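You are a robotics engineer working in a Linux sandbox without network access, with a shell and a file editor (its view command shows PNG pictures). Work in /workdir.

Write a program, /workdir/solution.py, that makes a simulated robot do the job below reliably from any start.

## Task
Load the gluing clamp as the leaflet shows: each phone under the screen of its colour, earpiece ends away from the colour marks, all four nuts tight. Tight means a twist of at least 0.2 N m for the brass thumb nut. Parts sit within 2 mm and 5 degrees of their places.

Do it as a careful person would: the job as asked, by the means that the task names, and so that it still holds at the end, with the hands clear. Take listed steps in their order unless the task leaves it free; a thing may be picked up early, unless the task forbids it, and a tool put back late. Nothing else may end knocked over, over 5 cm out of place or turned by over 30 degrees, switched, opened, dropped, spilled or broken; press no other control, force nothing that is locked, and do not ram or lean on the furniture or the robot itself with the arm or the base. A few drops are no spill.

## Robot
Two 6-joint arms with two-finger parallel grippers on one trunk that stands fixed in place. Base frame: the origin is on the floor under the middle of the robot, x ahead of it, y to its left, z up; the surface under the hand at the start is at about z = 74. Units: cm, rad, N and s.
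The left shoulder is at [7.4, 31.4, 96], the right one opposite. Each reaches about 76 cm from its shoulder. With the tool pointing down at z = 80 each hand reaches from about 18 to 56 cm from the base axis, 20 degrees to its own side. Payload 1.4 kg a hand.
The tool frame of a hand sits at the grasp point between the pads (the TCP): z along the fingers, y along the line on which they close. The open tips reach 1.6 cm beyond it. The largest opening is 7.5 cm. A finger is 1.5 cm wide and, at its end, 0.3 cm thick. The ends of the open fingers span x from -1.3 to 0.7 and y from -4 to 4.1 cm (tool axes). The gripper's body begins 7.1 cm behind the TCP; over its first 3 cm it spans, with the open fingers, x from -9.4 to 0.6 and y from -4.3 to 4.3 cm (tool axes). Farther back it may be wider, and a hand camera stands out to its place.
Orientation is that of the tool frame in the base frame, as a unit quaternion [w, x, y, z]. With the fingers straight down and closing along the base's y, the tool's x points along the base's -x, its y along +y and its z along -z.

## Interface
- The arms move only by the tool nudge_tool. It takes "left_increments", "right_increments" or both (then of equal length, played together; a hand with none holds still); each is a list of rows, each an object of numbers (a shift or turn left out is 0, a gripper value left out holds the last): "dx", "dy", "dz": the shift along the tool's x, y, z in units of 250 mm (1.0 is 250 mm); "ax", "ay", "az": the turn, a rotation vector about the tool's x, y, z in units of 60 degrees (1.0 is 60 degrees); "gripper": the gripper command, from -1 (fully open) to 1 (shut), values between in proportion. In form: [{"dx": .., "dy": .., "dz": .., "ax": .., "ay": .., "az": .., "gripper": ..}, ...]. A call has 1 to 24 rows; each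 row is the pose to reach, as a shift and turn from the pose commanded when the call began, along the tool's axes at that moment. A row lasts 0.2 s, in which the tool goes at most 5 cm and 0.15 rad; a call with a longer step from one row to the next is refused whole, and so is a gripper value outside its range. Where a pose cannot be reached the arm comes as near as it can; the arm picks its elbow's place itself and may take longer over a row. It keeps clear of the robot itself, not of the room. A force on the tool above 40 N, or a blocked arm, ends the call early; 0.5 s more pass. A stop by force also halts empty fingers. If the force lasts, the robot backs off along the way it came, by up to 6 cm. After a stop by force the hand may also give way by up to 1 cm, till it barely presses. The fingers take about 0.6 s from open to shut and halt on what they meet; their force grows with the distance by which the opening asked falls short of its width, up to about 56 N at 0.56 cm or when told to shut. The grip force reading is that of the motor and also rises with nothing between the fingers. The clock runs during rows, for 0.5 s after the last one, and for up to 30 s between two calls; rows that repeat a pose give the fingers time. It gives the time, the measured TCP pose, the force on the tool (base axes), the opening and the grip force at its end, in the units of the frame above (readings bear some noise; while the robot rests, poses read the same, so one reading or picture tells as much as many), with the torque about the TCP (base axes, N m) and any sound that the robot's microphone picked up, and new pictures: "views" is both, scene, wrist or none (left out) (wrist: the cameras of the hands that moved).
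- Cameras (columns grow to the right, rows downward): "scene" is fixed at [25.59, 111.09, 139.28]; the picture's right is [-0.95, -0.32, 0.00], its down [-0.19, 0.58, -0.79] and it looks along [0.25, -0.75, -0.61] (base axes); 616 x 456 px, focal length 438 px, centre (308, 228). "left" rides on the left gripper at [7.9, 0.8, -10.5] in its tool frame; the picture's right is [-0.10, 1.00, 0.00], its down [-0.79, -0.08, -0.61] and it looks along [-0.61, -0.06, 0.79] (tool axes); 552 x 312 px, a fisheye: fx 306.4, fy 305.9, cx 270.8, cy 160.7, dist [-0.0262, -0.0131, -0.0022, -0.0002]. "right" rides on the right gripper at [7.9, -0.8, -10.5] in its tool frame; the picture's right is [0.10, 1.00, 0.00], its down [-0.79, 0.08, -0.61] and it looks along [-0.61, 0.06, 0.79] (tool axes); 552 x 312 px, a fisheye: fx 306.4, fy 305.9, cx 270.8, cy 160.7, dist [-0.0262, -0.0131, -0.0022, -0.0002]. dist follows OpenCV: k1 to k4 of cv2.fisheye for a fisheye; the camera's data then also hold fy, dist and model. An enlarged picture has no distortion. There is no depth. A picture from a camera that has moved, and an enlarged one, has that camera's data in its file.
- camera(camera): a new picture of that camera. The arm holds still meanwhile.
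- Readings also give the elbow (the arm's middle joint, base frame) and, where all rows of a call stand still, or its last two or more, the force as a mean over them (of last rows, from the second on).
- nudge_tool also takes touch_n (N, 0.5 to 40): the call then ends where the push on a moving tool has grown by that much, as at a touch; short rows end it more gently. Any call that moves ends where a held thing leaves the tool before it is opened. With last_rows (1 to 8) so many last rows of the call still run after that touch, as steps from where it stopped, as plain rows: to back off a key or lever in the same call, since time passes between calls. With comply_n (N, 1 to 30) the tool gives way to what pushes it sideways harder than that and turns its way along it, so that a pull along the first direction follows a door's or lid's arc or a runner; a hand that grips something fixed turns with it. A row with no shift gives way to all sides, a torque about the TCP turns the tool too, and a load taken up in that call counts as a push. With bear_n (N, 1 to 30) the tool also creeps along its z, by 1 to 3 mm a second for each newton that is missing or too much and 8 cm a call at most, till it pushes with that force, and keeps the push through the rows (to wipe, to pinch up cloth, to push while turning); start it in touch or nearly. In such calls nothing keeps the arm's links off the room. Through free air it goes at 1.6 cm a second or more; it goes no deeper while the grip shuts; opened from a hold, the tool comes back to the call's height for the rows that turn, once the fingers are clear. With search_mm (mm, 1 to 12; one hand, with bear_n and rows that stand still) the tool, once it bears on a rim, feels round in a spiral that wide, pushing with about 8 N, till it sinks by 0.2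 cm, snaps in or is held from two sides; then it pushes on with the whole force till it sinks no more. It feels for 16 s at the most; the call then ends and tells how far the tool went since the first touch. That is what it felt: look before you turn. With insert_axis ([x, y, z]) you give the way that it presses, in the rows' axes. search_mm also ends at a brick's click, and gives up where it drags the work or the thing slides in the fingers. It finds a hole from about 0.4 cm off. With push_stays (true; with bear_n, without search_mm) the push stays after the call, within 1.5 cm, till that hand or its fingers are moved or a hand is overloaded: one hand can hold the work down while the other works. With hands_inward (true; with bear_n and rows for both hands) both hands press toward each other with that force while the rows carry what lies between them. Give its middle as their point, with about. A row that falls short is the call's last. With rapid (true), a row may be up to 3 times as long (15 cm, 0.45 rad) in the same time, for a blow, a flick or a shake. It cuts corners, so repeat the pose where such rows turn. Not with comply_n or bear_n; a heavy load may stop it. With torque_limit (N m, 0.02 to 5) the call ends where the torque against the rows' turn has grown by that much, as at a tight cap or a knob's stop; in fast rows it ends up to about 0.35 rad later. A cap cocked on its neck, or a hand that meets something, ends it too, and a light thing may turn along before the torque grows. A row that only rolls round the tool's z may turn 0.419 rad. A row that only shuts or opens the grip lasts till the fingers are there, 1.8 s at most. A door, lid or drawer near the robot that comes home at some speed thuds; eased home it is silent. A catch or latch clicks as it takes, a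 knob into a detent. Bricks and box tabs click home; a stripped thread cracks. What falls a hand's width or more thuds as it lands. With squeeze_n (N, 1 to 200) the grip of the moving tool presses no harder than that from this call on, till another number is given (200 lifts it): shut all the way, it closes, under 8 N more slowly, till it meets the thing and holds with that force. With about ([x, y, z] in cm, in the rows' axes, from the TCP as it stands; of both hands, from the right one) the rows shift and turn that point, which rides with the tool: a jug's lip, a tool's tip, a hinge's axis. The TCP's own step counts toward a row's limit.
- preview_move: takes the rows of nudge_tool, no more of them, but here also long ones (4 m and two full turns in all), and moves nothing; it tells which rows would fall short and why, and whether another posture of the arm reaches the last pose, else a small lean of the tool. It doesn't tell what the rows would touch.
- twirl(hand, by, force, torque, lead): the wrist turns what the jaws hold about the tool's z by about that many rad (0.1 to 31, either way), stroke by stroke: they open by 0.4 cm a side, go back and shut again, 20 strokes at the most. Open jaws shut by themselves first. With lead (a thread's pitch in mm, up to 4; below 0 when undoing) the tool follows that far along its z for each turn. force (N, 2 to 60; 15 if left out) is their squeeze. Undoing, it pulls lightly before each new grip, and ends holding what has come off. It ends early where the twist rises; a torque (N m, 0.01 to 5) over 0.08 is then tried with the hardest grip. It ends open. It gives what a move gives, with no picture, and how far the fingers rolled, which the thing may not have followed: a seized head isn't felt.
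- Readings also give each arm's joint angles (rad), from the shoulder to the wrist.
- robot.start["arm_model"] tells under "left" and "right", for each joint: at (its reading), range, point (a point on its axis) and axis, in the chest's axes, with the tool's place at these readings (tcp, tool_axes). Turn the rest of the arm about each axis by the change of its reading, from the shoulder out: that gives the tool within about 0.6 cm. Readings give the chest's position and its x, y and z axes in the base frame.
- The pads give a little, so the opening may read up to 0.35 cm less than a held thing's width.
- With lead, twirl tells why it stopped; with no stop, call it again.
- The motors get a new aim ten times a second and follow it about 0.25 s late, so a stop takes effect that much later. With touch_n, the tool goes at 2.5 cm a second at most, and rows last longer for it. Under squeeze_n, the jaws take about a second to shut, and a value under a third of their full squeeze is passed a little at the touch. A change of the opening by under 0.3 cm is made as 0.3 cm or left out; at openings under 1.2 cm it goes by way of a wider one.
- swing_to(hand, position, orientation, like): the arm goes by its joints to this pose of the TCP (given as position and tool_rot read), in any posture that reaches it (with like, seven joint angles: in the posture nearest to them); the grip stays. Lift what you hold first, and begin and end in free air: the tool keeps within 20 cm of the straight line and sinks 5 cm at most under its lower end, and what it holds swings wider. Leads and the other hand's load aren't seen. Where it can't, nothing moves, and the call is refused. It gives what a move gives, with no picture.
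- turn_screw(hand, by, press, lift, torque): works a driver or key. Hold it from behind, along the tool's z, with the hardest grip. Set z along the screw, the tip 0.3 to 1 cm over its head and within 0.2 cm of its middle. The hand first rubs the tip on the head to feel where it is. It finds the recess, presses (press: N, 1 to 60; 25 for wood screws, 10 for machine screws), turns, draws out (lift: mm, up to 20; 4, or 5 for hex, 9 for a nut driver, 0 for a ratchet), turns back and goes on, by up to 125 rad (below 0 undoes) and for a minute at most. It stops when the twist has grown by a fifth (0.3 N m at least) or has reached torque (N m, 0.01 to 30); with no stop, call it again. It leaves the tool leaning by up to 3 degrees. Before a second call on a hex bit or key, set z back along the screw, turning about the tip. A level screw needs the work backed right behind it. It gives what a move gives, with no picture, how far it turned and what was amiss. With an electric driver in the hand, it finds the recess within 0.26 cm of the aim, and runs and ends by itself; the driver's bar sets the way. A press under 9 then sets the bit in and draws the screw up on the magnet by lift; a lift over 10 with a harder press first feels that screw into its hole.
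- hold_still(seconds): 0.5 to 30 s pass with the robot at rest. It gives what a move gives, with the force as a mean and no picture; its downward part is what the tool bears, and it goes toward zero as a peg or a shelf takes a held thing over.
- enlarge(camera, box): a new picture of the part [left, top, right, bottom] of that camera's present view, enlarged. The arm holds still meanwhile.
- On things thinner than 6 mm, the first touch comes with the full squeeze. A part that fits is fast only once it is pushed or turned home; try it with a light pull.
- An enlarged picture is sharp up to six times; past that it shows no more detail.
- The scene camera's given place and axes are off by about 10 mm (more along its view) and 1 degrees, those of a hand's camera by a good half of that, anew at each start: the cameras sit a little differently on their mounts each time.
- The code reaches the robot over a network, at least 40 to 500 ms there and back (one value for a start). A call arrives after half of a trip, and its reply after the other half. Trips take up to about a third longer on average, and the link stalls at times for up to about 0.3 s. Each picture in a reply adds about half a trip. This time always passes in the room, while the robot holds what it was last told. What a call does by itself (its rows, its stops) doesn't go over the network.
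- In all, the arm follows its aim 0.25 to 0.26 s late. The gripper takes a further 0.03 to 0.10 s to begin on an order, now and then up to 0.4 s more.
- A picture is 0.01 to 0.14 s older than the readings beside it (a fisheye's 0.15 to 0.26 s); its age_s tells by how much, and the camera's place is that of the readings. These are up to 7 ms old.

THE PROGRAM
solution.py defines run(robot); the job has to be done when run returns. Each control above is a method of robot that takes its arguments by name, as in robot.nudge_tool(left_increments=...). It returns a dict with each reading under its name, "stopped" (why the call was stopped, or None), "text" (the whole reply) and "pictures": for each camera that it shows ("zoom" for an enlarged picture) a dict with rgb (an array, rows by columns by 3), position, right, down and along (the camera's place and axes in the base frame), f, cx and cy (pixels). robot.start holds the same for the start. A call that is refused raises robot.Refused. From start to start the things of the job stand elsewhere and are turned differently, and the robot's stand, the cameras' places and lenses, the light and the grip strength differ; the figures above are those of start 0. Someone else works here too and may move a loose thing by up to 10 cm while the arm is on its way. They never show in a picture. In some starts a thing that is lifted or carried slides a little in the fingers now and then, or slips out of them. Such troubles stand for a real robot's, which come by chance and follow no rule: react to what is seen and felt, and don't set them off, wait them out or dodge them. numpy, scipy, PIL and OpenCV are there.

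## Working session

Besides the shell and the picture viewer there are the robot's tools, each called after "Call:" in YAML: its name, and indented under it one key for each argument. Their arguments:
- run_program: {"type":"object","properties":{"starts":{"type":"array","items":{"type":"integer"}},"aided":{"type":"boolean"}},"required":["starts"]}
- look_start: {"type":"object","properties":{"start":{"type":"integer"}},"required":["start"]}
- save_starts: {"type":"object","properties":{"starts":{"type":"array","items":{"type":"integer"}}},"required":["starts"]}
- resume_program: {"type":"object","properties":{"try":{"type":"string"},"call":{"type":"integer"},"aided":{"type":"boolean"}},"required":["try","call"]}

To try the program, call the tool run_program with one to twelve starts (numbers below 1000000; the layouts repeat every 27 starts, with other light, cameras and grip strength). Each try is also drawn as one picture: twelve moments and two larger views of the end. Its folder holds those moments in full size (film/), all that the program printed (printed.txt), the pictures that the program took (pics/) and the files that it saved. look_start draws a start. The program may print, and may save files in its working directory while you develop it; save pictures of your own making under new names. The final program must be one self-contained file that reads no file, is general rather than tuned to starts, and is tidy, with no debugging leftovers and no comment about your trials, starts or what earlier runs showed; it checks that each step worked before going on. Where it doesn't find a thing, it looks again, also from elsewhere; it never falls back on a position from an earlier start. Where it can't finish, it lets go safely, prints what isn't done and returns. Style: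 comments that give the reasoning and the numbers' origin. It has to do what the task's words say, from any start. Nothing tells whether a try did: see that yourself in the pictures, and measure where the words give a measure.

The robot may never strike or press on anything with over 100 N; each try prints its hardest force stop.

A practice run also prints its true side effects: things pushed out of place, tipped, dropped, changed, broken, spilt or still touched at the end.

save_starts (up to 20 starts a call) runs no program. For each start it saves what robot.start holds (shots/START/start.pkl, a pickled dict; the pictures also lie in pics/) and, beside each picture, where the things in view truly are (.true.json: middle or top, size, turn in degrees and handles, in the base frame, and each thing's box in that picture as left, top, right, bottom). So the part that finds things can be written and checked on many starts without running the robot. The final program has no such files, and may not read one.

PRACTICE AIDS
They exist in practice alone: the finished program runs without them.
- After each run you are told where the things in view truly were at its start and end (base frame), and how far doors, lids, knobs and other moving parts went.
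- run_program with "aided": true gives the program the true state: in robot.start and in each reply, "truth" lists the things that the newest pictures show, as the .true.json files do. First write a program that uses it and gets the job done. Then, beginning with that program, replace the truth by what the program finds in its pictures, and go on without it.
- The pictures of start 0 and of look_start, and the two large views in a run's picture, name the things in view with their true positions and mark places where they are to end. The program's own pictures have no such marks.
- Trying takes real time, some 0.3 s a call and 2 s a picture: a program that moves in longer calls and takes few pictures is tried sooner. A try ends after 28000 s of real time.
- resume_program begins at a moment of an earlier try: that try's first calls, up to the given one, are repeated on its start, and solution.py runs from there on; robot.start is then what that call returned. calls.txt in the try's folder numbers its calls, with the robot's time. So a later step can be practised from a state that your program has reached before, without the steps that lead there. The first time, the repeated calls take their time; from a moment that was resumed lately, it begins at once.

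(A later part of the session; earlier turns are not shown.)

```bash
cd /workdir; cat src/60_bench*
```

```text
# ---------------------------------------------------------------- the bench

# Spreads of a guess, as `fit` takes them.
LOOSE = (2.0, 2.0, 0.08, 0.1)  # at an unknown height
LYING = (1.0, 0.3, 0.03, 0.1)  # on the mat, or where it was last seen
LEVEL = (0.5, 0.01, 0.002, 0.05)  # flat on a known support


class Thing:
    def __init__(self, shape, T):
        self.shape, self.T = shape, T
        self.seat = None  # its pose in the bed's frame, once it is in place
        self.held = None  # its pose in the tool frame, while a hand has it
        self.followed = False  # whether it has had a look of its own

    def covers(self, points, margin=0.0):
        return (np.abs(apply(inv(self.T), points)[..., :2]) < self.shape.half + margin).all(-1)

    def overlaps(self, other):
        return self.covers(other.T[:3, 3], 0.5) or other.covers(self.T[:3, 3], 0.5)


def like(shape, T, other):
    """Of the poses in which a shape looks the same as at T, the one with the nearest heading to the other."""
    angle = heading(inv(T) @ other)
    return T @ turn(z=angle - wrap(angle, shape.period) if shape.period else angle)


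def from_afar(shape):
    """A shape with the symmetry that this one seems to have: a screen's ends are much alike."""
    return PLATEN if shape.kind == 'screen' else shape


class Bench:
    """Knows where the things are, in one world frame to which both arms are calibrated."""

    # Views over each arm's half of the table, as `Arm.polar` takes them, and others for a second look.
    SWEEP = [(-40, 24, 94, 25, -8), (-40, 39, 93, 20, 0), (0, 38, 92, -15, 0),
             (0, 22, 94, 0, -8), (40, 27, 94, -25, -8), (35, 40, 92, -25, 0)]
    SECOND_SWEEP = [(-55, 34, 95, 0, 0), (-45, 44, 90, 10, 10), (-25, 45, 90, 0, 10), (-20, 30, 92, -40, -5),
                    (-15, 26, 90, 70, 0), (20, 30, 92, 45, -5), (20, 45, 90, 0, 10), (50, 42, 92, 10, 0)]

    def __init__(self, robot):
        self.robot = robot
        self.left, self.right = self.arms = Arm(robot, 'left'), Arm(robot, 'right')
        self.level = 74.0  # the table's height as the task gives it; the calibration refines it
        self.bed, self.things = None, []
        self.stands = []  # where screens have been taken off their stands
        self.random = np.random.default_rng(0)

    def park(self, arm):
        rest = arm.polar(-40, 26, self.level + 21)
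        if norm(arm.T[:3, 3] - rest[:3, 3]) > 5:
            arm.go(*self.route(arm, rest))

    def travel(self, arm, goal, **options):
        """Takes an empty hand to the goal over everything; the other arm makes way first."""
        self.park(self.arms[arm is self.left])
        arm.go(*self.route(arm, goal), **options)

    def route(self, arm, goal):
        """A nut on a stud's tip reaches 8.3 cm over the table, and the fingertips 1.8 below the TCP."""
        ends, z = (arm.T, goal), self.level + 11.5
        if norm((goal - arm.T)[:2, 3]) < 2 and norm(gap(*ends)[3:]) < 0.15:
            return [goal]
        return [arm.within_reach(shift(z=z - T[2, 3]) @ T) for T in ends if T[2, 3] < z - 1] + [goal]

    def tour(self, arm, goals):
        pictures = []
        for goal in goals:
            try:
                self.travel(arm, arm.within_reach(goal), opening=7.5)
                pictures.append(arm.look())
            except Trouble as trouble:
                print('A view is left out:', trouble)
        return pictures

    def circle_round(self, arm, point):
        """Views that turn each joint differently, so that their errors can be told apart."""
        return self.tour(arm, [arm.view(point, distance, arm.bearing(point) + yaw * DEG, tilt * DEG)
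                               for distance, yaw, tilt in ((23, -55, 0), (27, -20, 25), (21, 0, 0), (23, 55, 0))])

    def detect(self, picture, shapes, fallen=False, trust=LYING):
        """The things of these shapes that the picture shows; of two in one place the likelier counts."""
        x, y, _ = picture.ground((270, 110), self.level)
        found, trust = [], LOOSE if fallen else trust
        for shape in shapes:
            for height in self.level + shape.top + np.array((-0.5, 1.3, 3.2) if fallen else (0,)):
                for T in picture.candidates(shape, shift(x, y, height), 28, COUNT.get(shape, 1) + 2):
                    seen = picture.sight(shape, T, 0.6, trust)
                    if seen.colour > 0.6:
                        seen = self.other_ways(picture, shape, seen, trust, leaning=fallen)
                    if seen.merit > 0.76 and seen.share > 0.55 and seen.cover > 0.55 and seen.count > 20:
                        found.append((Thing(shape, seen.T), seen))
        kept = []
        for thing, seen in sorted(found, key=lambda f: -f[1].merit):
            if thing.shape is BED or not any(other.shape is not BED and thing.overlaps(other) for other, _ in kept):
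                kept.append((thing, seen))
        return kept

    @staticmethod
    def other_ways(picture, shape, seen, trust, others=(), leaning=False):
        """The templates tell neither a screen's ends apart, nor how a thing leans."""
        if shape.kind == 'screen' and picture.right_way_round(shape, seen.T, others) < -0.15:
            seen = picture.sight(shape, seen.T @ turn(z=np.pi), 0.4, trust, others)
        tries = [seen]
        if shape is NUT and seen.share < 0.93:
            middle = seen.T[:3, 3] - (0, 0, 0.3)
            tries += [picture.sight(NUT, pose(middle, rot((*axis, 0))), 0.5, (1.0, 0.3, 0.3, 0.05), others)
                      for axis in np.vstack([circle(0.75, 8), [(0, 0)]])]
        elif leaning and seen.share < 0.8:
            tries += [picture.sight(shape, seen.T @ turn(*axis), 0.6, (1.0, 1.0, 0.2, 0.1), others)
                      for axis in circle(0.25, 4)]
        return max(tries, key=lambda s: s.share - 0.05 * slope(s.T))

    def calibrate(self, sightings):
        """Finds the arms' errors under which all views agree on where each landmark lies flat."""
        shapes = list(dict.fromkeys(shape for _, shape, _ in sightings))
        first = {shape: seen.T for _, shape, seen in sorted(sightings, key=lambda s: s[2].merit)}
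        # What the error model leaves over is about 0.1 cm and 0.003 rad.
        floor = np.diag([0.1] * 3 + [0.003] * 3) ** 2
        terms = [(self.arms.index(p.arm), p.q, shapes.index(shape),
                  inv(p.arm.true(p.q)) @ like(from_afar(shape), seen.T, first[shape]),
                  np.linalg.inv(np.linalg.cholesky(4 * seen.spread + floor))) for p, shape, seen in sightings]
        spreads = np.tile([0.04] * 6 + [0.012] * 3 + [0.008] * 3 + [0.25] * 3, 2)

        def misses(x):
            errors, places = x[:30].reshape(2, 15), x[31:].reshape(-1, 3)
            marks = [flat(u, v, x[30] + shape.top, yaw) for shape, (u, v, yaw) in zip(shapes, places)]
            out = np.array([W @ gap(marks[k], self.arms[i].true(q, errors[i]) @ T) for i, q, k, T, W in terms])
            # A landmark that was mistaken or moved must not pull the rest.
            out /= (1 + (out ** 2).sum(1, keepdims=True) / 12) ** 0.4
            return np.r_[out.ravel(), x[:30] / spreads, (x[30] - 74.0) / 0.3]
        start = np.r_[self.left.errors, self.right.errors, self.level,
                      np.ravel([(*first[shape][:2, 3], heading(first[shape])) for shape in shapes])]
        x = least_squares(misses, start, x_scale='jac', max_nfev=30, ftol=1e-4).x
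        self.left.errors, self.right.errors, self.level = x[:15], x[15:30], x[30]
        note('calibrated', x[30], '\n', x[:12] / DEG, x[12:15], '\n', x[15:27] / DEG, x[27:30], '\n', norm(misses(x)[:-31].reshape(-1, 6)))  # dev
        return {shape: flat(u, v, x[30] + shape.top, yaw) for shape, (u, v, yaw) in zip(shapes, x[31:].reshape(-1, 3))}

    def landmarks(self, pictures):
        """Sightings of the things that there is only one of."""
        shapes = [BED, *PHONE.values(), *SCREEN.values()]
        return [(picture, thing.shape, seen) for picture in pictures
                for thing, seen in self.detect(picture.arm.locate(picture), shapes, trust=LOOSE)
                if seen.share > 0.7 and seen.merit > 0.82]

    def survey(self):
        pictures, sightings = [], []
        for arm in (self.right, self.left):
            taken = self.tour(arm, [arm.polar(*view) for view in self.SWEEP])
            arm.settle_in(taken)
            found = self.landmarks(taken)
            if len(found) < 3 or not any(shape is BED for _, shape, _ in sightings + found) and arm is self.left:
                more = self.tour(arm, [arm.polar(*view) for view in self.SECOND_SWEEP])
                taken, found = taken + more, found + self.landmarks(more)
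            # The left arm loads the bed, so it is calibrated there; the right one at the screens.
            near = [seen.T[:3, 3] for _, shape, seen in found if shape.kind == ('bed', 'screen')[arm is self.right]]
            more = self.circle_round(arm, np.median(near, axis=0)) if near else []
            pictures, sightings = pictures + taken + more, sightings + found + self.landmarks(more)
        if not any(shape is BED for _, shape, _ in sightings):
            raise Trouble('the clamp bed was not found')
        self.bed = Thing(BED, self.calibrate(sightings)[BED])
        clues = self.clues(pictures, COUNT)
        self.take_stock(clues)
        for arm in (self.left, self.right):
            if self.missing(COUNT):
                clues += self.clues(self.tour(arm, [arm.polar(*view) for view in self.SECOND_SWEEP]), COUNT)
                self.take_stock(clues)

    def missing(self, shapes):
        """The shapes of which too few are known, and those that they could be taken for."""
        kinds = {shape.kind for shape in shapes if sum(t.shape is shape for t in self.things) < COUNT[shape]}
        return [shape for shape in COUNT if shape.kind in kinds]

    def mistaken(self, picture, thing, seen):
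        """Whether a known part of much the same size explains the picture in this place as well."""
        return any(picture.sight(t.shape, t.T, 0.4, LYING).merit > seen.merit - 0.03 for t in self.things
                   if t.shape.kind != thing.shape.kind and {t.shape, thing.shape}.isdisjoint((BAR, NUT))
                   and t.overlaps(thing))

    def clues(self, pictures, shapes, fallen=False):
        """Sightings of loose things. One that has fallen may lie beside the mat, on another or on the bed."""
        found = []
        for picture in pictures:
            for thing, seen in self.detect(picture.arm.locate(picture), shapes, fallen):
                u, v, _ = apply(inv(self.bed.T), thing.T[:3, 3])
                # Behind the bed stands the leaflet, with drawings of all the parts.
                if (u < 12 or abs(v) > 24) and -0.8 < thing.T[2, 3] - self.level - thing.shape.thick < 7.5:
                    found += [(thing, seen)] * (not self.mistaken(picture, thing, seen))
        return found

    def enter(self, clues):
        """Enters what two sightings agree on, in place of what they contradict; returns what was seen once."""
        groups = {}
        for thing, seen in sorted(clues, key=lambda c: np.trace(c[1].spread[:3, :3]) / (c[1].merit - 0.7) ** 2):
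            same = [t for t in groups if t.shape is thing.shape and norm((t.T - thing.T)[:3, 3]) < 1.3
                    and (t.shape is NUT or abs(wrap(heading(t.T) - heading(thing.T), np.pi)) < 0.3)]
            groups.setdefault((same + [thing])[0], []).append((seen.merit - 0.7) * seen.cover)
        ranked = sorted(groups, key=lambda t: -sum(groups[t]))
        stock = [thing for thing in self.things if thing.seat is not None]

        def fits(thing):
            # A thing may lie on another, but not in it, nor on one of its own kind.
            return sum(t.shape is thing.shape for t in stock) < COUNT[thing.shape] and not any(
                thing.overlaps(t) and (t.shape.kind == thing.shape.kind or abs((t.T - thing.T)[2, 3]) < 0.25)
                for t in stock)
        for thing in [t for t in ranked if len(groups[t]) > 1] + self.things:
            if fits(thing):
                stock.append(thing)
        self.things = stock
        note('stock', *['\n  %s %s %.0f t%.0f n%d v%.2f' % (t.shape.name, t.T[:3, 3], heading(t.T) / DEG, slope(t.T) / DEG, len(groups[t]), sum(groups[t])) + ' -' * (t not in stock) for t in ranked])  # dev
        return [thing for thing in ranked if fits(thing) and not thing.followed]

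    def take_stock(self, clues, fallen=False):
        """Enters the clues; a missing thing that was seen only once gets a look of its own."""
        for _ in range(5):
            leads = self.enter(clues)
            if not leads:
                break
            leads[0].followed = True
            pictures = self.tour(*self.view_of(leads[0].T[:3, 3], 22, self.random.choice((-25, 25))))
            clues += self.clues(pictures, self.missing([leads[0].shape]), fallen)

    def nearer(self, point):
        return min(self.arms, key=lambda arm: norm((point - arm.chain.base)[:2]))

    def view_of(self, point, distance, yaw):
        """The nearer arm, and a view of the point from that many degrees off its bearing."""
        arm = self.nearer(point)
        # Tilting the hand brings the camera nearer to a far point, and tilting it back to a near one.
        tilts = np.arange(0, 0.6, 0.1) * np.sign(norm((point - arm.chain.base)[:2]) - 36)
        views = [arm.view(point, distance, arm.bearing(point) + yaw * DEG, tilt) for tilt in tilts]
        views = [lifted(T, max(0, self.level + 10.5 - T[2, 3])) for T in views]
        return arm, [next(filter(arm.reaches, views), views[-1])]

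    def search(self, shapes, near=None):
        """Looks for missing things: round the place where one was last, else over the whole table."""
        if near is None:
            # Each time from other places, since glare may whiten a thing from one side.
            tours = [(arm, [arm.polar(*view + self.random.uniform(-1, 1, 5) * (8, 2, 2, 20, 5))])
                     for sweep in (self.SECOND_SWEEP, self.SWEEP) for arm in self.arms for view in sweep]
        else:
            tours = [self.view_of(near, *view) for view in ((27, 0), (29, 50), (29, -50), (21, 20))]
        clues = []
        for tour in tours:
            if self.missing(shapes):
                clues += self.clues(self.tour(*tour), self.missing(shapes), True)
                self.take_stock(clues, True)

    def lose(self, thing):
        """Looks for a thing on whatever lies under its last place, and failing that, round about."""
        points = self.obstacles(thing)
        under = points[thing.covers(points) & (points[:, 2] < thing.T[2, 3]), 2]
        thing.T = flat(*thing.T[:2, 3], under.max(initial=self.level + 0.4) + thing.shape.thick, heading(thing.T))
        thing.seat, near, agreed = None, thing.T[:3, 3], 0
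        for yaw, radius in ((-20, 6), (20, 1.0)):
            for picture in self.tour(*self.view_of(thing.T[:3, 3], 21, yaw)):
                before, seen = thing.T, self.spot(picture, thing, radius, LOOSE)
                agreed += bool(seen and norm((thing.T - before)[:3, 3]) < radius
                               and not self.mistaken(picture, thing, seen))
        if agreed < 2:
            self.things = [t for t in self.things if t is not thing]
            self.search([thing.shape], near)

    def look_at(self, thing):
        """Refreshes a thing's place; it may have been moved by up to 10 cm."""
        if not any(self.spot(picture, thing, 13) for picture in self.tour(*self.view_of(thing.T[:3, 3], 21, 0))):
            self.lose(thing)
            raise Trouble(f'the {thing.shape.name} was not where it had been seen')

    def over(self, thing):
        """The bodies that may hide some of a thing."""
        return [(t.shape.solids[0], t.T) for t in self.things if (t.T - thing.T)[2, 3] > 0.1]

    def spot(self, picture, thing, radius, trust=LYING):
        """Looks for a thing within the radius of its last place; takes and returns the nearest good match."""
        shape, others, found = thing.shape, self.over(thing), []
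        rivals = [t for t in self.things if t is not thing and t.shape.kind == shape.kind]
        yaws = heading(thing.T) + np.arange(-3, 4) * 0.6 / norm(shape.half) if radius < 5 and shape.period else None
        guesses = [like(from_afar(shape), T, thing.T)
                   for T in picture.candidates(shape, shift(*thing.T[:3, 3]), radius, 3, others, yaws)]
        for T, reach in [(thing.T, 0.15), (thing.T, 0.5)] + [(T, 0.5) for T in guesses]:
            if any(t.covers(T[:3, 3]) and (t.T - T)[2, 3] > -0.25 for t in rivals):
                continue
            seen = picture.sight(shape, T, reach, trust, others)
            seen = self.other_ways(picture, shape, seen, trust, others, trust is LOOSE)
            note('  spot?', shape.name, seen.share, seen.colour, seen.cover, seen.count, gap(thing.T, seen.T))  # dev
            if seen.share > 0.55 and seen.merit > 0.66 and seen.cover > 0.35 and seen.count > 30:
                found.append(seen)
        seen = max(found, key=lambda s: s.share + s.colour / 2 - 0.01 * norm((s.T - thing.T)[:2, 3]), default=None)
        if seen:
            seen = picture.polish(shape, seen, trust, others)
            shown(picture, shape, seen)  # dev
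            note('  spot', shape.name, seen.share, seen.colour, seen.cover, seen.count, gap(thing.T, like(shape, seen.T, thing.T)))  # dev
            thing.T = like(shape, seen.T, thing.T)
        return seen

    def spot_bed(self, picture):
        """Refreshes the bed's pose, and with it those of the things in place on it."""
        others = [(t.shape.solids[0], t.T) for t in self.things]
        trust = (0.5, 0.3, 0.015, 0.03)
        seen = picture.polish(BED, picture.sight(BED, self.bed.T, 0.5, trust, others), trust, others)
        if seen.share < 0.7:
            tries = picture.candidates(BED, self.bed.T, 12, 2, others, np.arange(-12, 13) * 0.03)
            tries += [self.bed.T @ shift(u, v) for u, v in circle(0.6, 4)]
            seen = max([seen] + [picture.sight(BED, T, 0.5, (1.0, 0.3, 0.015, 0.05), others) for T in tries],
                       key=lambda s: s.share)
        note('  bed', seen.share, seen.count, gap(self.bed.T, seen.T), np.sqrt(np.diag(seen.spread))[:3])  # dev
        shown(picture, BED, seen)  # dev
        if seen.share < 0.5 or seen.count < 50:
            return False
        self.move_bed(seen.T)
        return True

    def move_bed(self, T):
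        self.bed.T = T
        for thing in self.things:
            if thing.seat is not None:
                thing.T = T @ thing.seat

    def obstacles(self, but):
        """Points on everything that a hand could run into."""
        points = [apply(t.T, t.shape.skin) for t in self.things + [self.bed] if t is not but]
        points += [apply(T, STAND) for T in self.stands]
        # The robot itself, with the room that preview_move asks for: the trunk's front edge and the arms' columns.
        points.append(np.c_[np.full(100, 14.5), np.arange(-50, 50), np.full(100, 83.0)])
        points += [arm.chain.base + prism(circle(8), z, z + 2) for arm in self.arms for z in range(84, 104, 4)]
        return np.vstack(points)
```

```bash
cd /workdir; cat src/70_hands*
```

```text
# ---------------------------------------------------------------- moving the parts

TIP = np.array([0.15, 0, 1.8])  # the point between the fingers that meets a table first, in the tool frame
SQUEEZE = {'phone': 20, 'screen': 12, 'pad': 6, 'platen': 20, 'bar': 50, 'nut': 20}
CLOSE_UP = (115, 0, 427, 312)  # the square of the fisheye's picture round the fingers
TILTS = np.array([0, 8, 16, 23, 29, 34, 39]) * DEG  # beyond these the camera sees a flat part almost edge on
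STEEP_TILTS = np.r_[TILTS, 43 * DEG, 47 * DEG]  # at 53 degrees it would be as low as the fingertips


def cost_of(way):
    return way[0]


def pinch(depth, along, yaw, tilt):
    """The tool's pose in a part's frame, with the tips that far under its top face and ahead of its middle."""
    return shift(z=-depth) @ turn(z=yaw) @ shift(along) @ tool_axes(0, tilt) @ shift(*-TIP)


def nut_pinch(depth, yaw, tilt):
    """The pads reach 1.3 cm ahead of the tips when upright, and less the more they tilt.

    Tilted back, as for a nut that has tipped over, the hand swings about the middle of the nut's rim.
    """
    ahead = max(tilt, 0)
    return flat(0, 0, -0.45, yaw) @ turn(y=ahead - tilt) @ pinch(depth - 0.45, -0.55 + 0.6 * ahead, 0, ahead)


@lru_cache
def pinches(shape):
    """Ways to hold a part across its width, each with a cost, cheapest first."""
    if shape is NUT:
        ways = [((tilt / 0.7) ** 2, nut_pinch(1.1, yaw, tilt))
                for tilt in np.r_[STEEP_TILTS, np.arange(-60, 0, 10) * DEG] for yaw in np.arange(0, 360, 15) * DEG]
    elif shape is BAR:
        # Tilted, and held toward its far end, a bar shows the hole in that end between the fingers.
        ways = [(((tilt - 0.28) / 0.15) ** 2 + ((along - 3) / 2) ** 2, pinch(0.9, along, yaw, tilt))
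                for tilt in TILTS[2:5] for along in range(1, 5) for yaw in (0, np.pi)]
    else:
        # A hold a little short of the middle lets the camera see both ends.
        ways = [((tilt / 0.5) ** 2 + ((along + 1.3 - tilt) / 2.4) ** 2, pinch(shape.thick, along, yaw, tilt))
                for tilt in TILTS for along in np.arange(-4.3, 1.8, 0.5) for yaw in (0, np.pi)]
    return sorted(ways, key=cost_of)


@lru_cache
def shoves(shape):
    """Ways to push a part over the mat: the fingertips' way, and the part's pose after each cm, in its frame.

    The part slides along the force, and turns by the force's moment over the square of its friction's
    mean lever. Within 0.4 rad of a side's normal the fingers do not slip.
    """
    (a, b), ways = shape.half, []
    spots = [((a, 1), (1, 0)), ((a, 0), (1, 0)), ((a - 1.2, b), (0, 1)), ((a - 3, b), (0, 1)), ((0, b), (0, 1))]
    for point, normal in {(tuple(np.multiply(p, s)), tuple(np.multiply(n, s))) for p, n in spots for s in CORNERS}:
        point, normal = np.r_[point, 0], np.r_[normal, 0]
        for aside in (-0.4, 0, 0.4):
            force = -rot((0, 0, aside)) @ normal
            spin = np.cross(point, force) / (0.65 * norm(shape.half)) ** 2
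            step = flat(*np.r_[force, spin[2]] / norm(force + np.cross(spin, point)))
            poses = [np.linalg.matrix_power(step, n) for n in (0, *range(11))]
            ways.append(([point + 1.6 * normal] + [apply(T, point + 0.25 * normal) for T in poses[1:]], poses))
    return ways


def span(shape):
    """The opening to go round a part: little for the wide ones, for there is little room beside the studs."""
    return 2 * shape.half[1] + {NUT: 2.4, BAR: 1.6}.get(shape, 0.9)


class Hands(Bench):
    """Picks parts up and lays them down."""

    def __init__(self, robot):
        super().__init__(robot)
        self.load = None  # the arm, the thing in its hand and where that lay
        self.failures = 0
        self.drawn = 0.0  # how far the bed has been pulled

    def room(self, T, opening, obstacles):
        """The least distance of the hand from the obstacles, but for those that the fingertips may stand on."""
        near = obstacles[norm(obstacles[:, :2] - T[:2, 3]) < 20]
        points, above = apply(inv(T), near), near[:, 2] > apply(T, TIP)[2] + 0.3
        return min(*[body.clearance(points[above]).min(initial=9) for body in finger_bodies(opening)],
                   CAMERA_BODY.clearance(points).min(initial=9),
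                   apply(T, CAMERA_BODY.vertices)[:, 2].min() - self.level - 0.4)

    def pose_cost(self, arm, T, opening, obstacles):
        """How awkward a tool pose is; infinite where it is out of reach or runs into something."""
        slack = arm.slack(arm.solve(lifted(T, 1)))
        room = min(self.room(T, opening, obstacles), arm.headroom(T)) if slack > 0 else -1
        return np.inf if room < -0.15 else 3 * ramp(room, 0.7, -0.15) ** 2 + 1.5 * ramp(slack, 0.3, 0) ** 2

    def endings(self, arm, shape, goal, hold):
        """Poses that serve as well as the goal, each with a cost."""
        if shape is NUT:
            # Let go on the mat with a lean of up to 0.5 rad, a nut falls upright; the hand then tilts back less.
            hand = hold @ turn(y=np.pi)
            lean = max(0, -np.arcsin(hand[2, 0]) - 0.55)
            upright = flat(*goal[:3, 3], arm.bearing(goal[:3, 3]))
            return [(abs(by) / 2 + lean, upright @ turn(z=by) @ turn(y=-lean) @ turn(z=-heading(hand)))
                    for by in (0, -0.7, 0.7, -1.4, 1.4) if not lean or goal[2, 3] < self.level + 5]
        # A bar's holes take the studs' tips even when it is rolled, which gains 0.45 cm of reach a degree.
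        rolls = np.arange(-12, 13, 2) * DEG if shape is BAR else [0]
        mouth = shift(z=-0.75)
        return [((roll / 0.1) ** 2, goal @ turn(z=yaw) @ mouth @ turn(x=roll) @ inv(mouth))
                for yaw in np.arange(0, 2 * np.pi, shape.period) for roll in sorted(rolls, key=abs)]

    def best_hold(self, arm, thing, start, goal):
        """The cheapest (cost, hold, end pose) to take a thing from one pose to another, or None."""
        obstacles, opening, best = self.obstacles(thing), span(thing.shape), (np.inf,)
        ground = apply(start, thing.shape.solids[0].vertices)[:, 2].min() - 0.5 * (thing.shape is NUT)
        tips = [TIP + (x, y, 0) for x in (0, -1.1) for y in (-opening / 2, opening / 2)]
        for cost, hold in pinches(thing.shape):
            if cost > best[0]:
                break
            if apply(start @ hold, tips)[:, 2].min() < max(ground, self.level - 0.1) - 0.3:
                continue
            # After failures, chance has a say, so that the same one is not met for ever.
            cost += self.pose_cost(arm, start @ hold, opening, obstacles) + 0.3 * self.failures * self.random.random()
            for extra, T in self.endings(arm, thing.shape, goal, hold):
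                total = cost + extra + self.pose_cost(arm, T @ hold, opening, obstacles) if cost + extra < best[0] else np.inf
                if total < best[0]:
                    best = total, hold, T
        return best if best[0] < np.inf else None

    def approach(self, arm, thing, hold):
        """Looks at a thing from over the hold. False where it lies too differently for the plan."""
        planned, back = thing.T, min(1, thing.shape.half[0] / 6)
        self.travel(arm, arm.within_reach(lifted(planned @ hold @ shift(back, 0, -1.5), 3)), opening=span(thing.shape))
        picture = arm.look()
        if not self.spot(picture, thing, 13):
            self.lose(thing)
            raise Trouble(f'the {thing.shape.name} was not where it had been seen')
        d = gap(planned, thing.T)
        return norm(d[:3]) < 1.2 and norm(d[3:]) < (0.25 if thing.shape is NUT else 0.12)

    def pick(self, arm, thing, hold):
        shape, back = thing.shape, inv(hold)

        def look():
            before = thing.T
            if not self.spot(arm.look(CLOSE_UP), thing, 1.5) or abs(gap(before, thing.T)[5]) > 0.2:
                raise Trouble(f'the {shape.name} does not lie between the fingers as planned')
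            return (arm.T @ back - thing.T)[2, 3]
        arm.line_up(back, thing.T, shape.thick + 1.0, 0.4)
        look()
        arm.line_up(back, thing.T, shape.thick + 1.0, 0.12)
        # Beside a stand or a nut, the mat does not stop the tips at the right depth.
        aloft = apply(thing.T @ hold, TIP)[2] > self.level + 0.65
        arm.lower((arm.T @ back - thing.T)[2, 3] - 0.2 * aloft)
        height = look()
        for _ in range(3):
            if height > 0.3 * shape.thick:
                arm.lower_further(height)
                height = look()
        note('before grip', slope(hold) / DEG, gap(thing.T @ hold, arm.T))  # dev
        if height > 0.65 * shape.thick:
            raise Trouble(f'the fingers did not get down beside the {shape.name}')
        arm.relax()
        arm.grip(0, SQUEEZE[shape.kind])
        note('gripped', arm.opening, arm.reply[arm.side + '_grip_force'], gap(thing.T @ hold, arm.T))  # dev
        if not self.holds(arm, shape):
            raise Trouble(f'the fingers missed the {shape.name}')
        self.load, thing.held = (arm, thing, thing.T), inv(arm.T) @ thing.T
        thing.held[1, 3] = 0
        self.withdraw(arm, 2.5)
        self.spot_held(arm, arm.look(CLOSE_UP), thing, 0.3)

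    @staticmethod
    def holds(arm, shape):
        """The opening reads up to 0.35 cm less than a held thing's width, and foam gives more."""
        return -(0.9 if shape is PAD else 0.45) < arm.opening - 2 * shape.half[1] < 0.2

    def spot_held(self, arm, picture, thing, reach=0.1):
        """Refreshes the pose in the hand: a part may slide along the fingers or tip between them."""
        if not self.holds(arm, thing.shape):
            raise Trouble(f'the {thing.shape.name} has left the fingers')
        shape = make_pad(arm.opening + 0.03) if thing.shape is PAD else thing.shape
        thing.T, trust = arm.T @ thing.held, (0.3, 0.3, 0.05, 0.03)
        seen = picture.sight(shape, thing.T, reach, trust)
        # A bar's long edges fit wherever it has slid to.
        if seen.share < 0.75 or shape is BAR:
            pivot = shift(apply(inv(thing.held), TIP)[0])
            guesses = [thing.T @ pivot @ turn(y=tip) @ inv(pivot) @ shift(u, 0, w)
                       for u in (-1.2, -0.6, -0.25, 0, 0.25, 0.6, 1.2)
                       for w, tip in ((0, 0), (-0.4, 0), (0, -0.25), (0, -0.1), (0, 0.1), (0, 0.25))[:1 if seen.share > 0.75 else 6]]
            other = max((picture.sight(shape, T, 0.3, trust) for T in guesses), key=lambda s: s.share)
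            seen = other if other.share > seen.share + 0.05 else seen
        note('  held', seen.share, seen.colour, seen.count, gap(thing.T, seen.T), np.sqrt(np.diag(seen.spread))[:3])  # dev
        shown(picture, thing.shape, seen)  # dev
        if seen.share < 0.5:
            raise Trouble(f'the {shape.name} is not made out in the fingers')
        thing.T, thing.held = seen.T, inv(arm.T) @ seen.T

    def carry(self, arm, thing, goal):
        """As low as clears everything, and by a lane before the bed, so that a slip does no harm."""
        held = thing.held
        start, obstacles = arm.T @ held, self.obstacles(thing)
        (_, a, _), (_, b, _) = (apply(inv(self.bed.T), T[:3, 3]) for T in (start, goal))
        lane = []
        if thing.shape not in (BAR, NUT) and abs(b) < 16 < abs(a):
            lane = [apply(self.bed.T, (u, v, 0))[:2] for u, v in ((-14, np.sign(a) * 21), (-14, b / 2), (-5, 0.7 * b))]
        for z in max(start[2, 3], goal[2, 3] + 2.3) + np.array([0, 1.5, 3, 4.5, 6, 7.5]):
            stops = [lifted(start, z - start[2, 3])] + [pose((*p, z), goal[:3, :3]) for p in lane + [goal[:2, 3]]]
            stops = [arm.within_reach(T @ inv(held)) for T in stops + [lifted(goal, 2.3)]]
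            way = [arm.true(q) for q in arm.rows_through(stops, 1.5)]
            if all(self.room(T, round(arm.opening, 1), obstacles) > 0.1
                   and thing.shape.solids[0].clearance(apply(inv(T @ held), obstacles)).min() > 0.9 for T in way):
                break
        note('carry at', z)  # dev
        try:
            arm.go(*stops)
        finally:
            thing.T = arm.T @ held

    def release(self, arm, thing):
        arm.grip(span(thing.shape))
        self.load = None

    @staticmethod
    def withdraw(arm, height=4):
        arm.go(arm.within_reach(lifted(arm.T, height)), speed=1.5)

    def set_down(self, arm, thing, goal):
        """Lays the held thing down where a few millimetres do not matter."""
        self.carry(arm, thing, goal)
        self.spot_held(arm, arm.look(CLOSE_UP), thing)
        arm.line_up(thing.held, goal, 1.0, 0.2)
        arm.lower((arm.T @ thing.held - goal)[2, 3] + 0.15)
        arm.relax()
        thing.T = arm.T @ thing.held
        self.release(arm, thing)
        self.spot(arm.look(CLOSE_UP), thing, 1.5)
        note('set down', gap(goal, thing.T) * [1, 1, 1, 57, 57, 57])  # dev
        self.withdraw(arm)

    def miss(self, arm, thing, end):
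        """How far the held thing is from a pose in the bed's frame; both are measured in one picture."""
        picture = arm.look(CLOSE_UP)
        self.spot_held(arm, picture, thing)
        if not (self.spot_bed(picture) or self.spot_bed(arm.look())):
            raise Trouble('the bed is not made out')
        miss = gap(end, inv(self.bed.T) @ thing.T)
        note('miss', miss * [1, 1, 1, 57, 57, 57])  # dev
        return miss

    def hover(self, arm, thing, end, miss):
        """Lines the held thing up over its place; returns its height over it."""
        for _ in range(3):
            if not arm.line_up(thing.held, self.bed.T @ end, 1.0, 0.05):
                break
            miss = self.miss(arm, thing, end)
        return miss[2]

    def lay(self, arm, thing, end):
        """Lands a flat part, anew till it is within the play of its nest."""
        miss = self.miss(arm, thing, end)
        if thing.shape.kind == 'screen':
            # Tips that stand out under a screen meet the phone's rim first; it drops the rest.
            end = lifted(end, max(0, -apply(inv(thing.held), TIP)[2] - thing.shape.thick))
        for attempt in range(7):
            arm.lower(self.hover(arm, thing, end, miss))
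            miss = self.miss(arm, thing, end)
            if miss[2] > 0.1 and norm(miss[:2]) < 0.2:
                arm.lower_further(0.4)
                miss = self.miss(arm, thing, end)
            arm.relax()
            if miss[2] < 0.3 and norm(miss[:2]) < 0.08 + 0.012 * attempt and abs(miss[5]) < 0.02:
                return
        raise Trouble(f'the {thing.shape.name} does not land in its place')

    def work_down(self, arm, thing, end, height, depth):
        """Lowers a bar or a nut to that depth under the studs' tips, with a wiggle wherever it hangs."""
        idle = 0
        while idle < 2:
            before, step = arm.T, min(max(height, 0) + 0.9, height + depth)
            arm.lower(step)
            if (before - arm.T)[2, 3] < step - 0.3 or idle:
                arm.wiggle(0.6 + 0.3 * idle)
            miss = self.miss(arm, thing, end)
            # One end of a bar may hang while the other goes down; 0.01 rad of its slope is noise.
            last, height = height, miss[2] + (thing.shape is BAR) * STUD_V * max(0, abs(miss[3]) - 0.01)
            if norm(miss[:2]) > 0.9:
                break
            if height < 0.3 - depth:
                return height
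            idle = idle + 1 if height > min(last, 0) - 0.3 else 0
        self.withdraw(arm, 1 - miss[2])

    def thread(self, arm, thing, end, seat):
        """Brings a bar or a nut from the studs' tips at `end` down to its seat."""
        depth = (end - seat)[2, 3]
        # The distance from the camera is the least sure, so the studs are felt for to either side of it.
        for offset in (0, 0.35, -0.35, 0, 0.7, -0.7):
            ahead = unit((inv(self.bed.T) @ arm.T)[:3, 0] * (-1, -1, 0))
            aim = shift(*offset * ahead) @ end
            height = self.hover(arm, thing, aim, self.miss(arm, thing, aim))
            height = self.work_down(arm, thing, end, height, min(depth, 1.7))
            if height is not None and thing.shape is BAR:
                self.draw_near(arm, thing)
                height = self.work_down(arm, thing, end, self.miss(arm, thing, end)[2], depth - 0.15)
            if height is not None:
                return arm.relax()
        raise Trouble(f'the {thing.shape.name} does not go onto its studs')

    def draw_near(self, arm, bar):
        """With a bar on its studs as a handle, pulls the bed nearer if the next bar's place is out of reach.

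        A hand that is upright across the bar reaches 51 cm. The bed may end 5 cm from where it stood.
        """
        beyond = STUD_U - apply(inv(self.bed.T), arm.chain.base)[0] - 51
        length = min(beyond, 3.8 - self.drawn)
        if length > 1 and not any(t.shape is BAR and t.seat is not None for t in self.things):
            before = arm.T
            try:
                arm.drag(-length * unit(self.bed.T[:3, 0] * (1, 1, 0)))
            finally:
                way = (arm.T - before)[:3, 3] * (1, 1, 0)
                self.drawn += norm(way)
                self.move_bed(shift(*way) @ self.bed.T)

    def put(self, arm, thing, end, seat):
        """Lands the held thing at `end`, from where it goes to its seat; both are in the bed's frame."""
        self.carry(arm, thing, self.bed.T @ end)
        if thing.shape in (BAR, NUT):
            self.thread(arm, thing, end, seat)
        else:
            self.lay(arm, thing, end)
        self.release(arm, thing)
        thing.T = self.bed.T @ like(thing.shape, seat, end)
        self.check(arm.look(CLOSE_UP), thing, seat)
        self.withdraw(arm)

    def check(self, picture, thing, seat):
        """Enters a thing as in place or not, as the picture shows it."""
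        shape, thing.seat = thing.shape, None
        seen = self.spot(picture, thing, 1.5)
        if not (seen and self.spot_bed(picture)):
            return False
        place = like(shape, inv(self.bed.T) @ thing.T, seat)
        if shape in (BAR, NUT):
            # The studs hold it in place, if only it is down on them.
            side, height, angle = 0.5, 0.35, 0.06 if shape is BAR else 0.15
        else:
            # A nest or a phone's lips leave 0.05 cm of play; the rest may use 0.15 of the 0.2 allowed.
            side, height, angle = 0.15 if shape in (PAD, PLATEN) else 0.11, 0.13, 0.035
            # Seen at a slant, height and distance trade off; a thing that lies flat settles that.
            guess = self.bed.T @ flat(*place[:2, 3], seat[2, 3], heading(place))
            level = picture.sight(shape, guess, 0.3, LEVEL, self.over(thing))
            note('  free', seen.share, level.share, gap(seat, place) * [1, 1, 1, 57, 57, 57])  # dev
            if level.share > seen.share - 0.06:
                place = inv(self.bed.T) @ level.T
        miss = gap(seat, place)
        note('CHECK', shape.name, miss * [1, 1, 1, 57, 57, 57])  # dev
        if norm(miss[:2]) < side and miss[2] < height and norm(miss[3:]) < angle:
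            thing.seat = place
        return thing.seat is not None

    def push(self, arm, thing, way, end):
        """Pushes a thing to `end` with the shut fingertips; the way and the end are in its frame."""
        planned = thing.T
        self.travel(arm, arm.within_reach(lifted(planned @ pose(UP, way[0][:3, :3]), 3.5)), opening=7.5)
        # From here the thing's height is known in this posture's own errors.
        self.spot(arm.look(), thing, 1.5)
        start = flat(*thing.T[:3, 3], heading(thing.T))
        arm.grip(0, SQUEEZE['pad'])
        arm.go(arm.within_reach(lifted(start @ way[0], 3)))
        arm.line_up(inv(way[0]), start, 1.3, 0.2)
        arm.lower((arm.T - start @ way[0])[2, 3] - 0.15)
        note('pressing', arm.reply[arm.side + '_ft_force'], gap(start @ way[0], arm.T))  # dev
        thing.T = start @ end
        aims, _ = arm.lead([arm.solve(start @ T) for T in way[1:]])
        arm.play(np.repeat(aims + aims[-1:], 2, axis=0))
        note('dragged', arm.reply[arm.side + '_ft_force'], gap(start @ way[-1], arm.T))  # dev
        arm.go(start @ way[-2], lifted(start @ way[-2], 3), speed=1.5)
        note('predicted', gap(start, thing.T) * [1, 1, 1, 57, 57, 57])  # dev
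```

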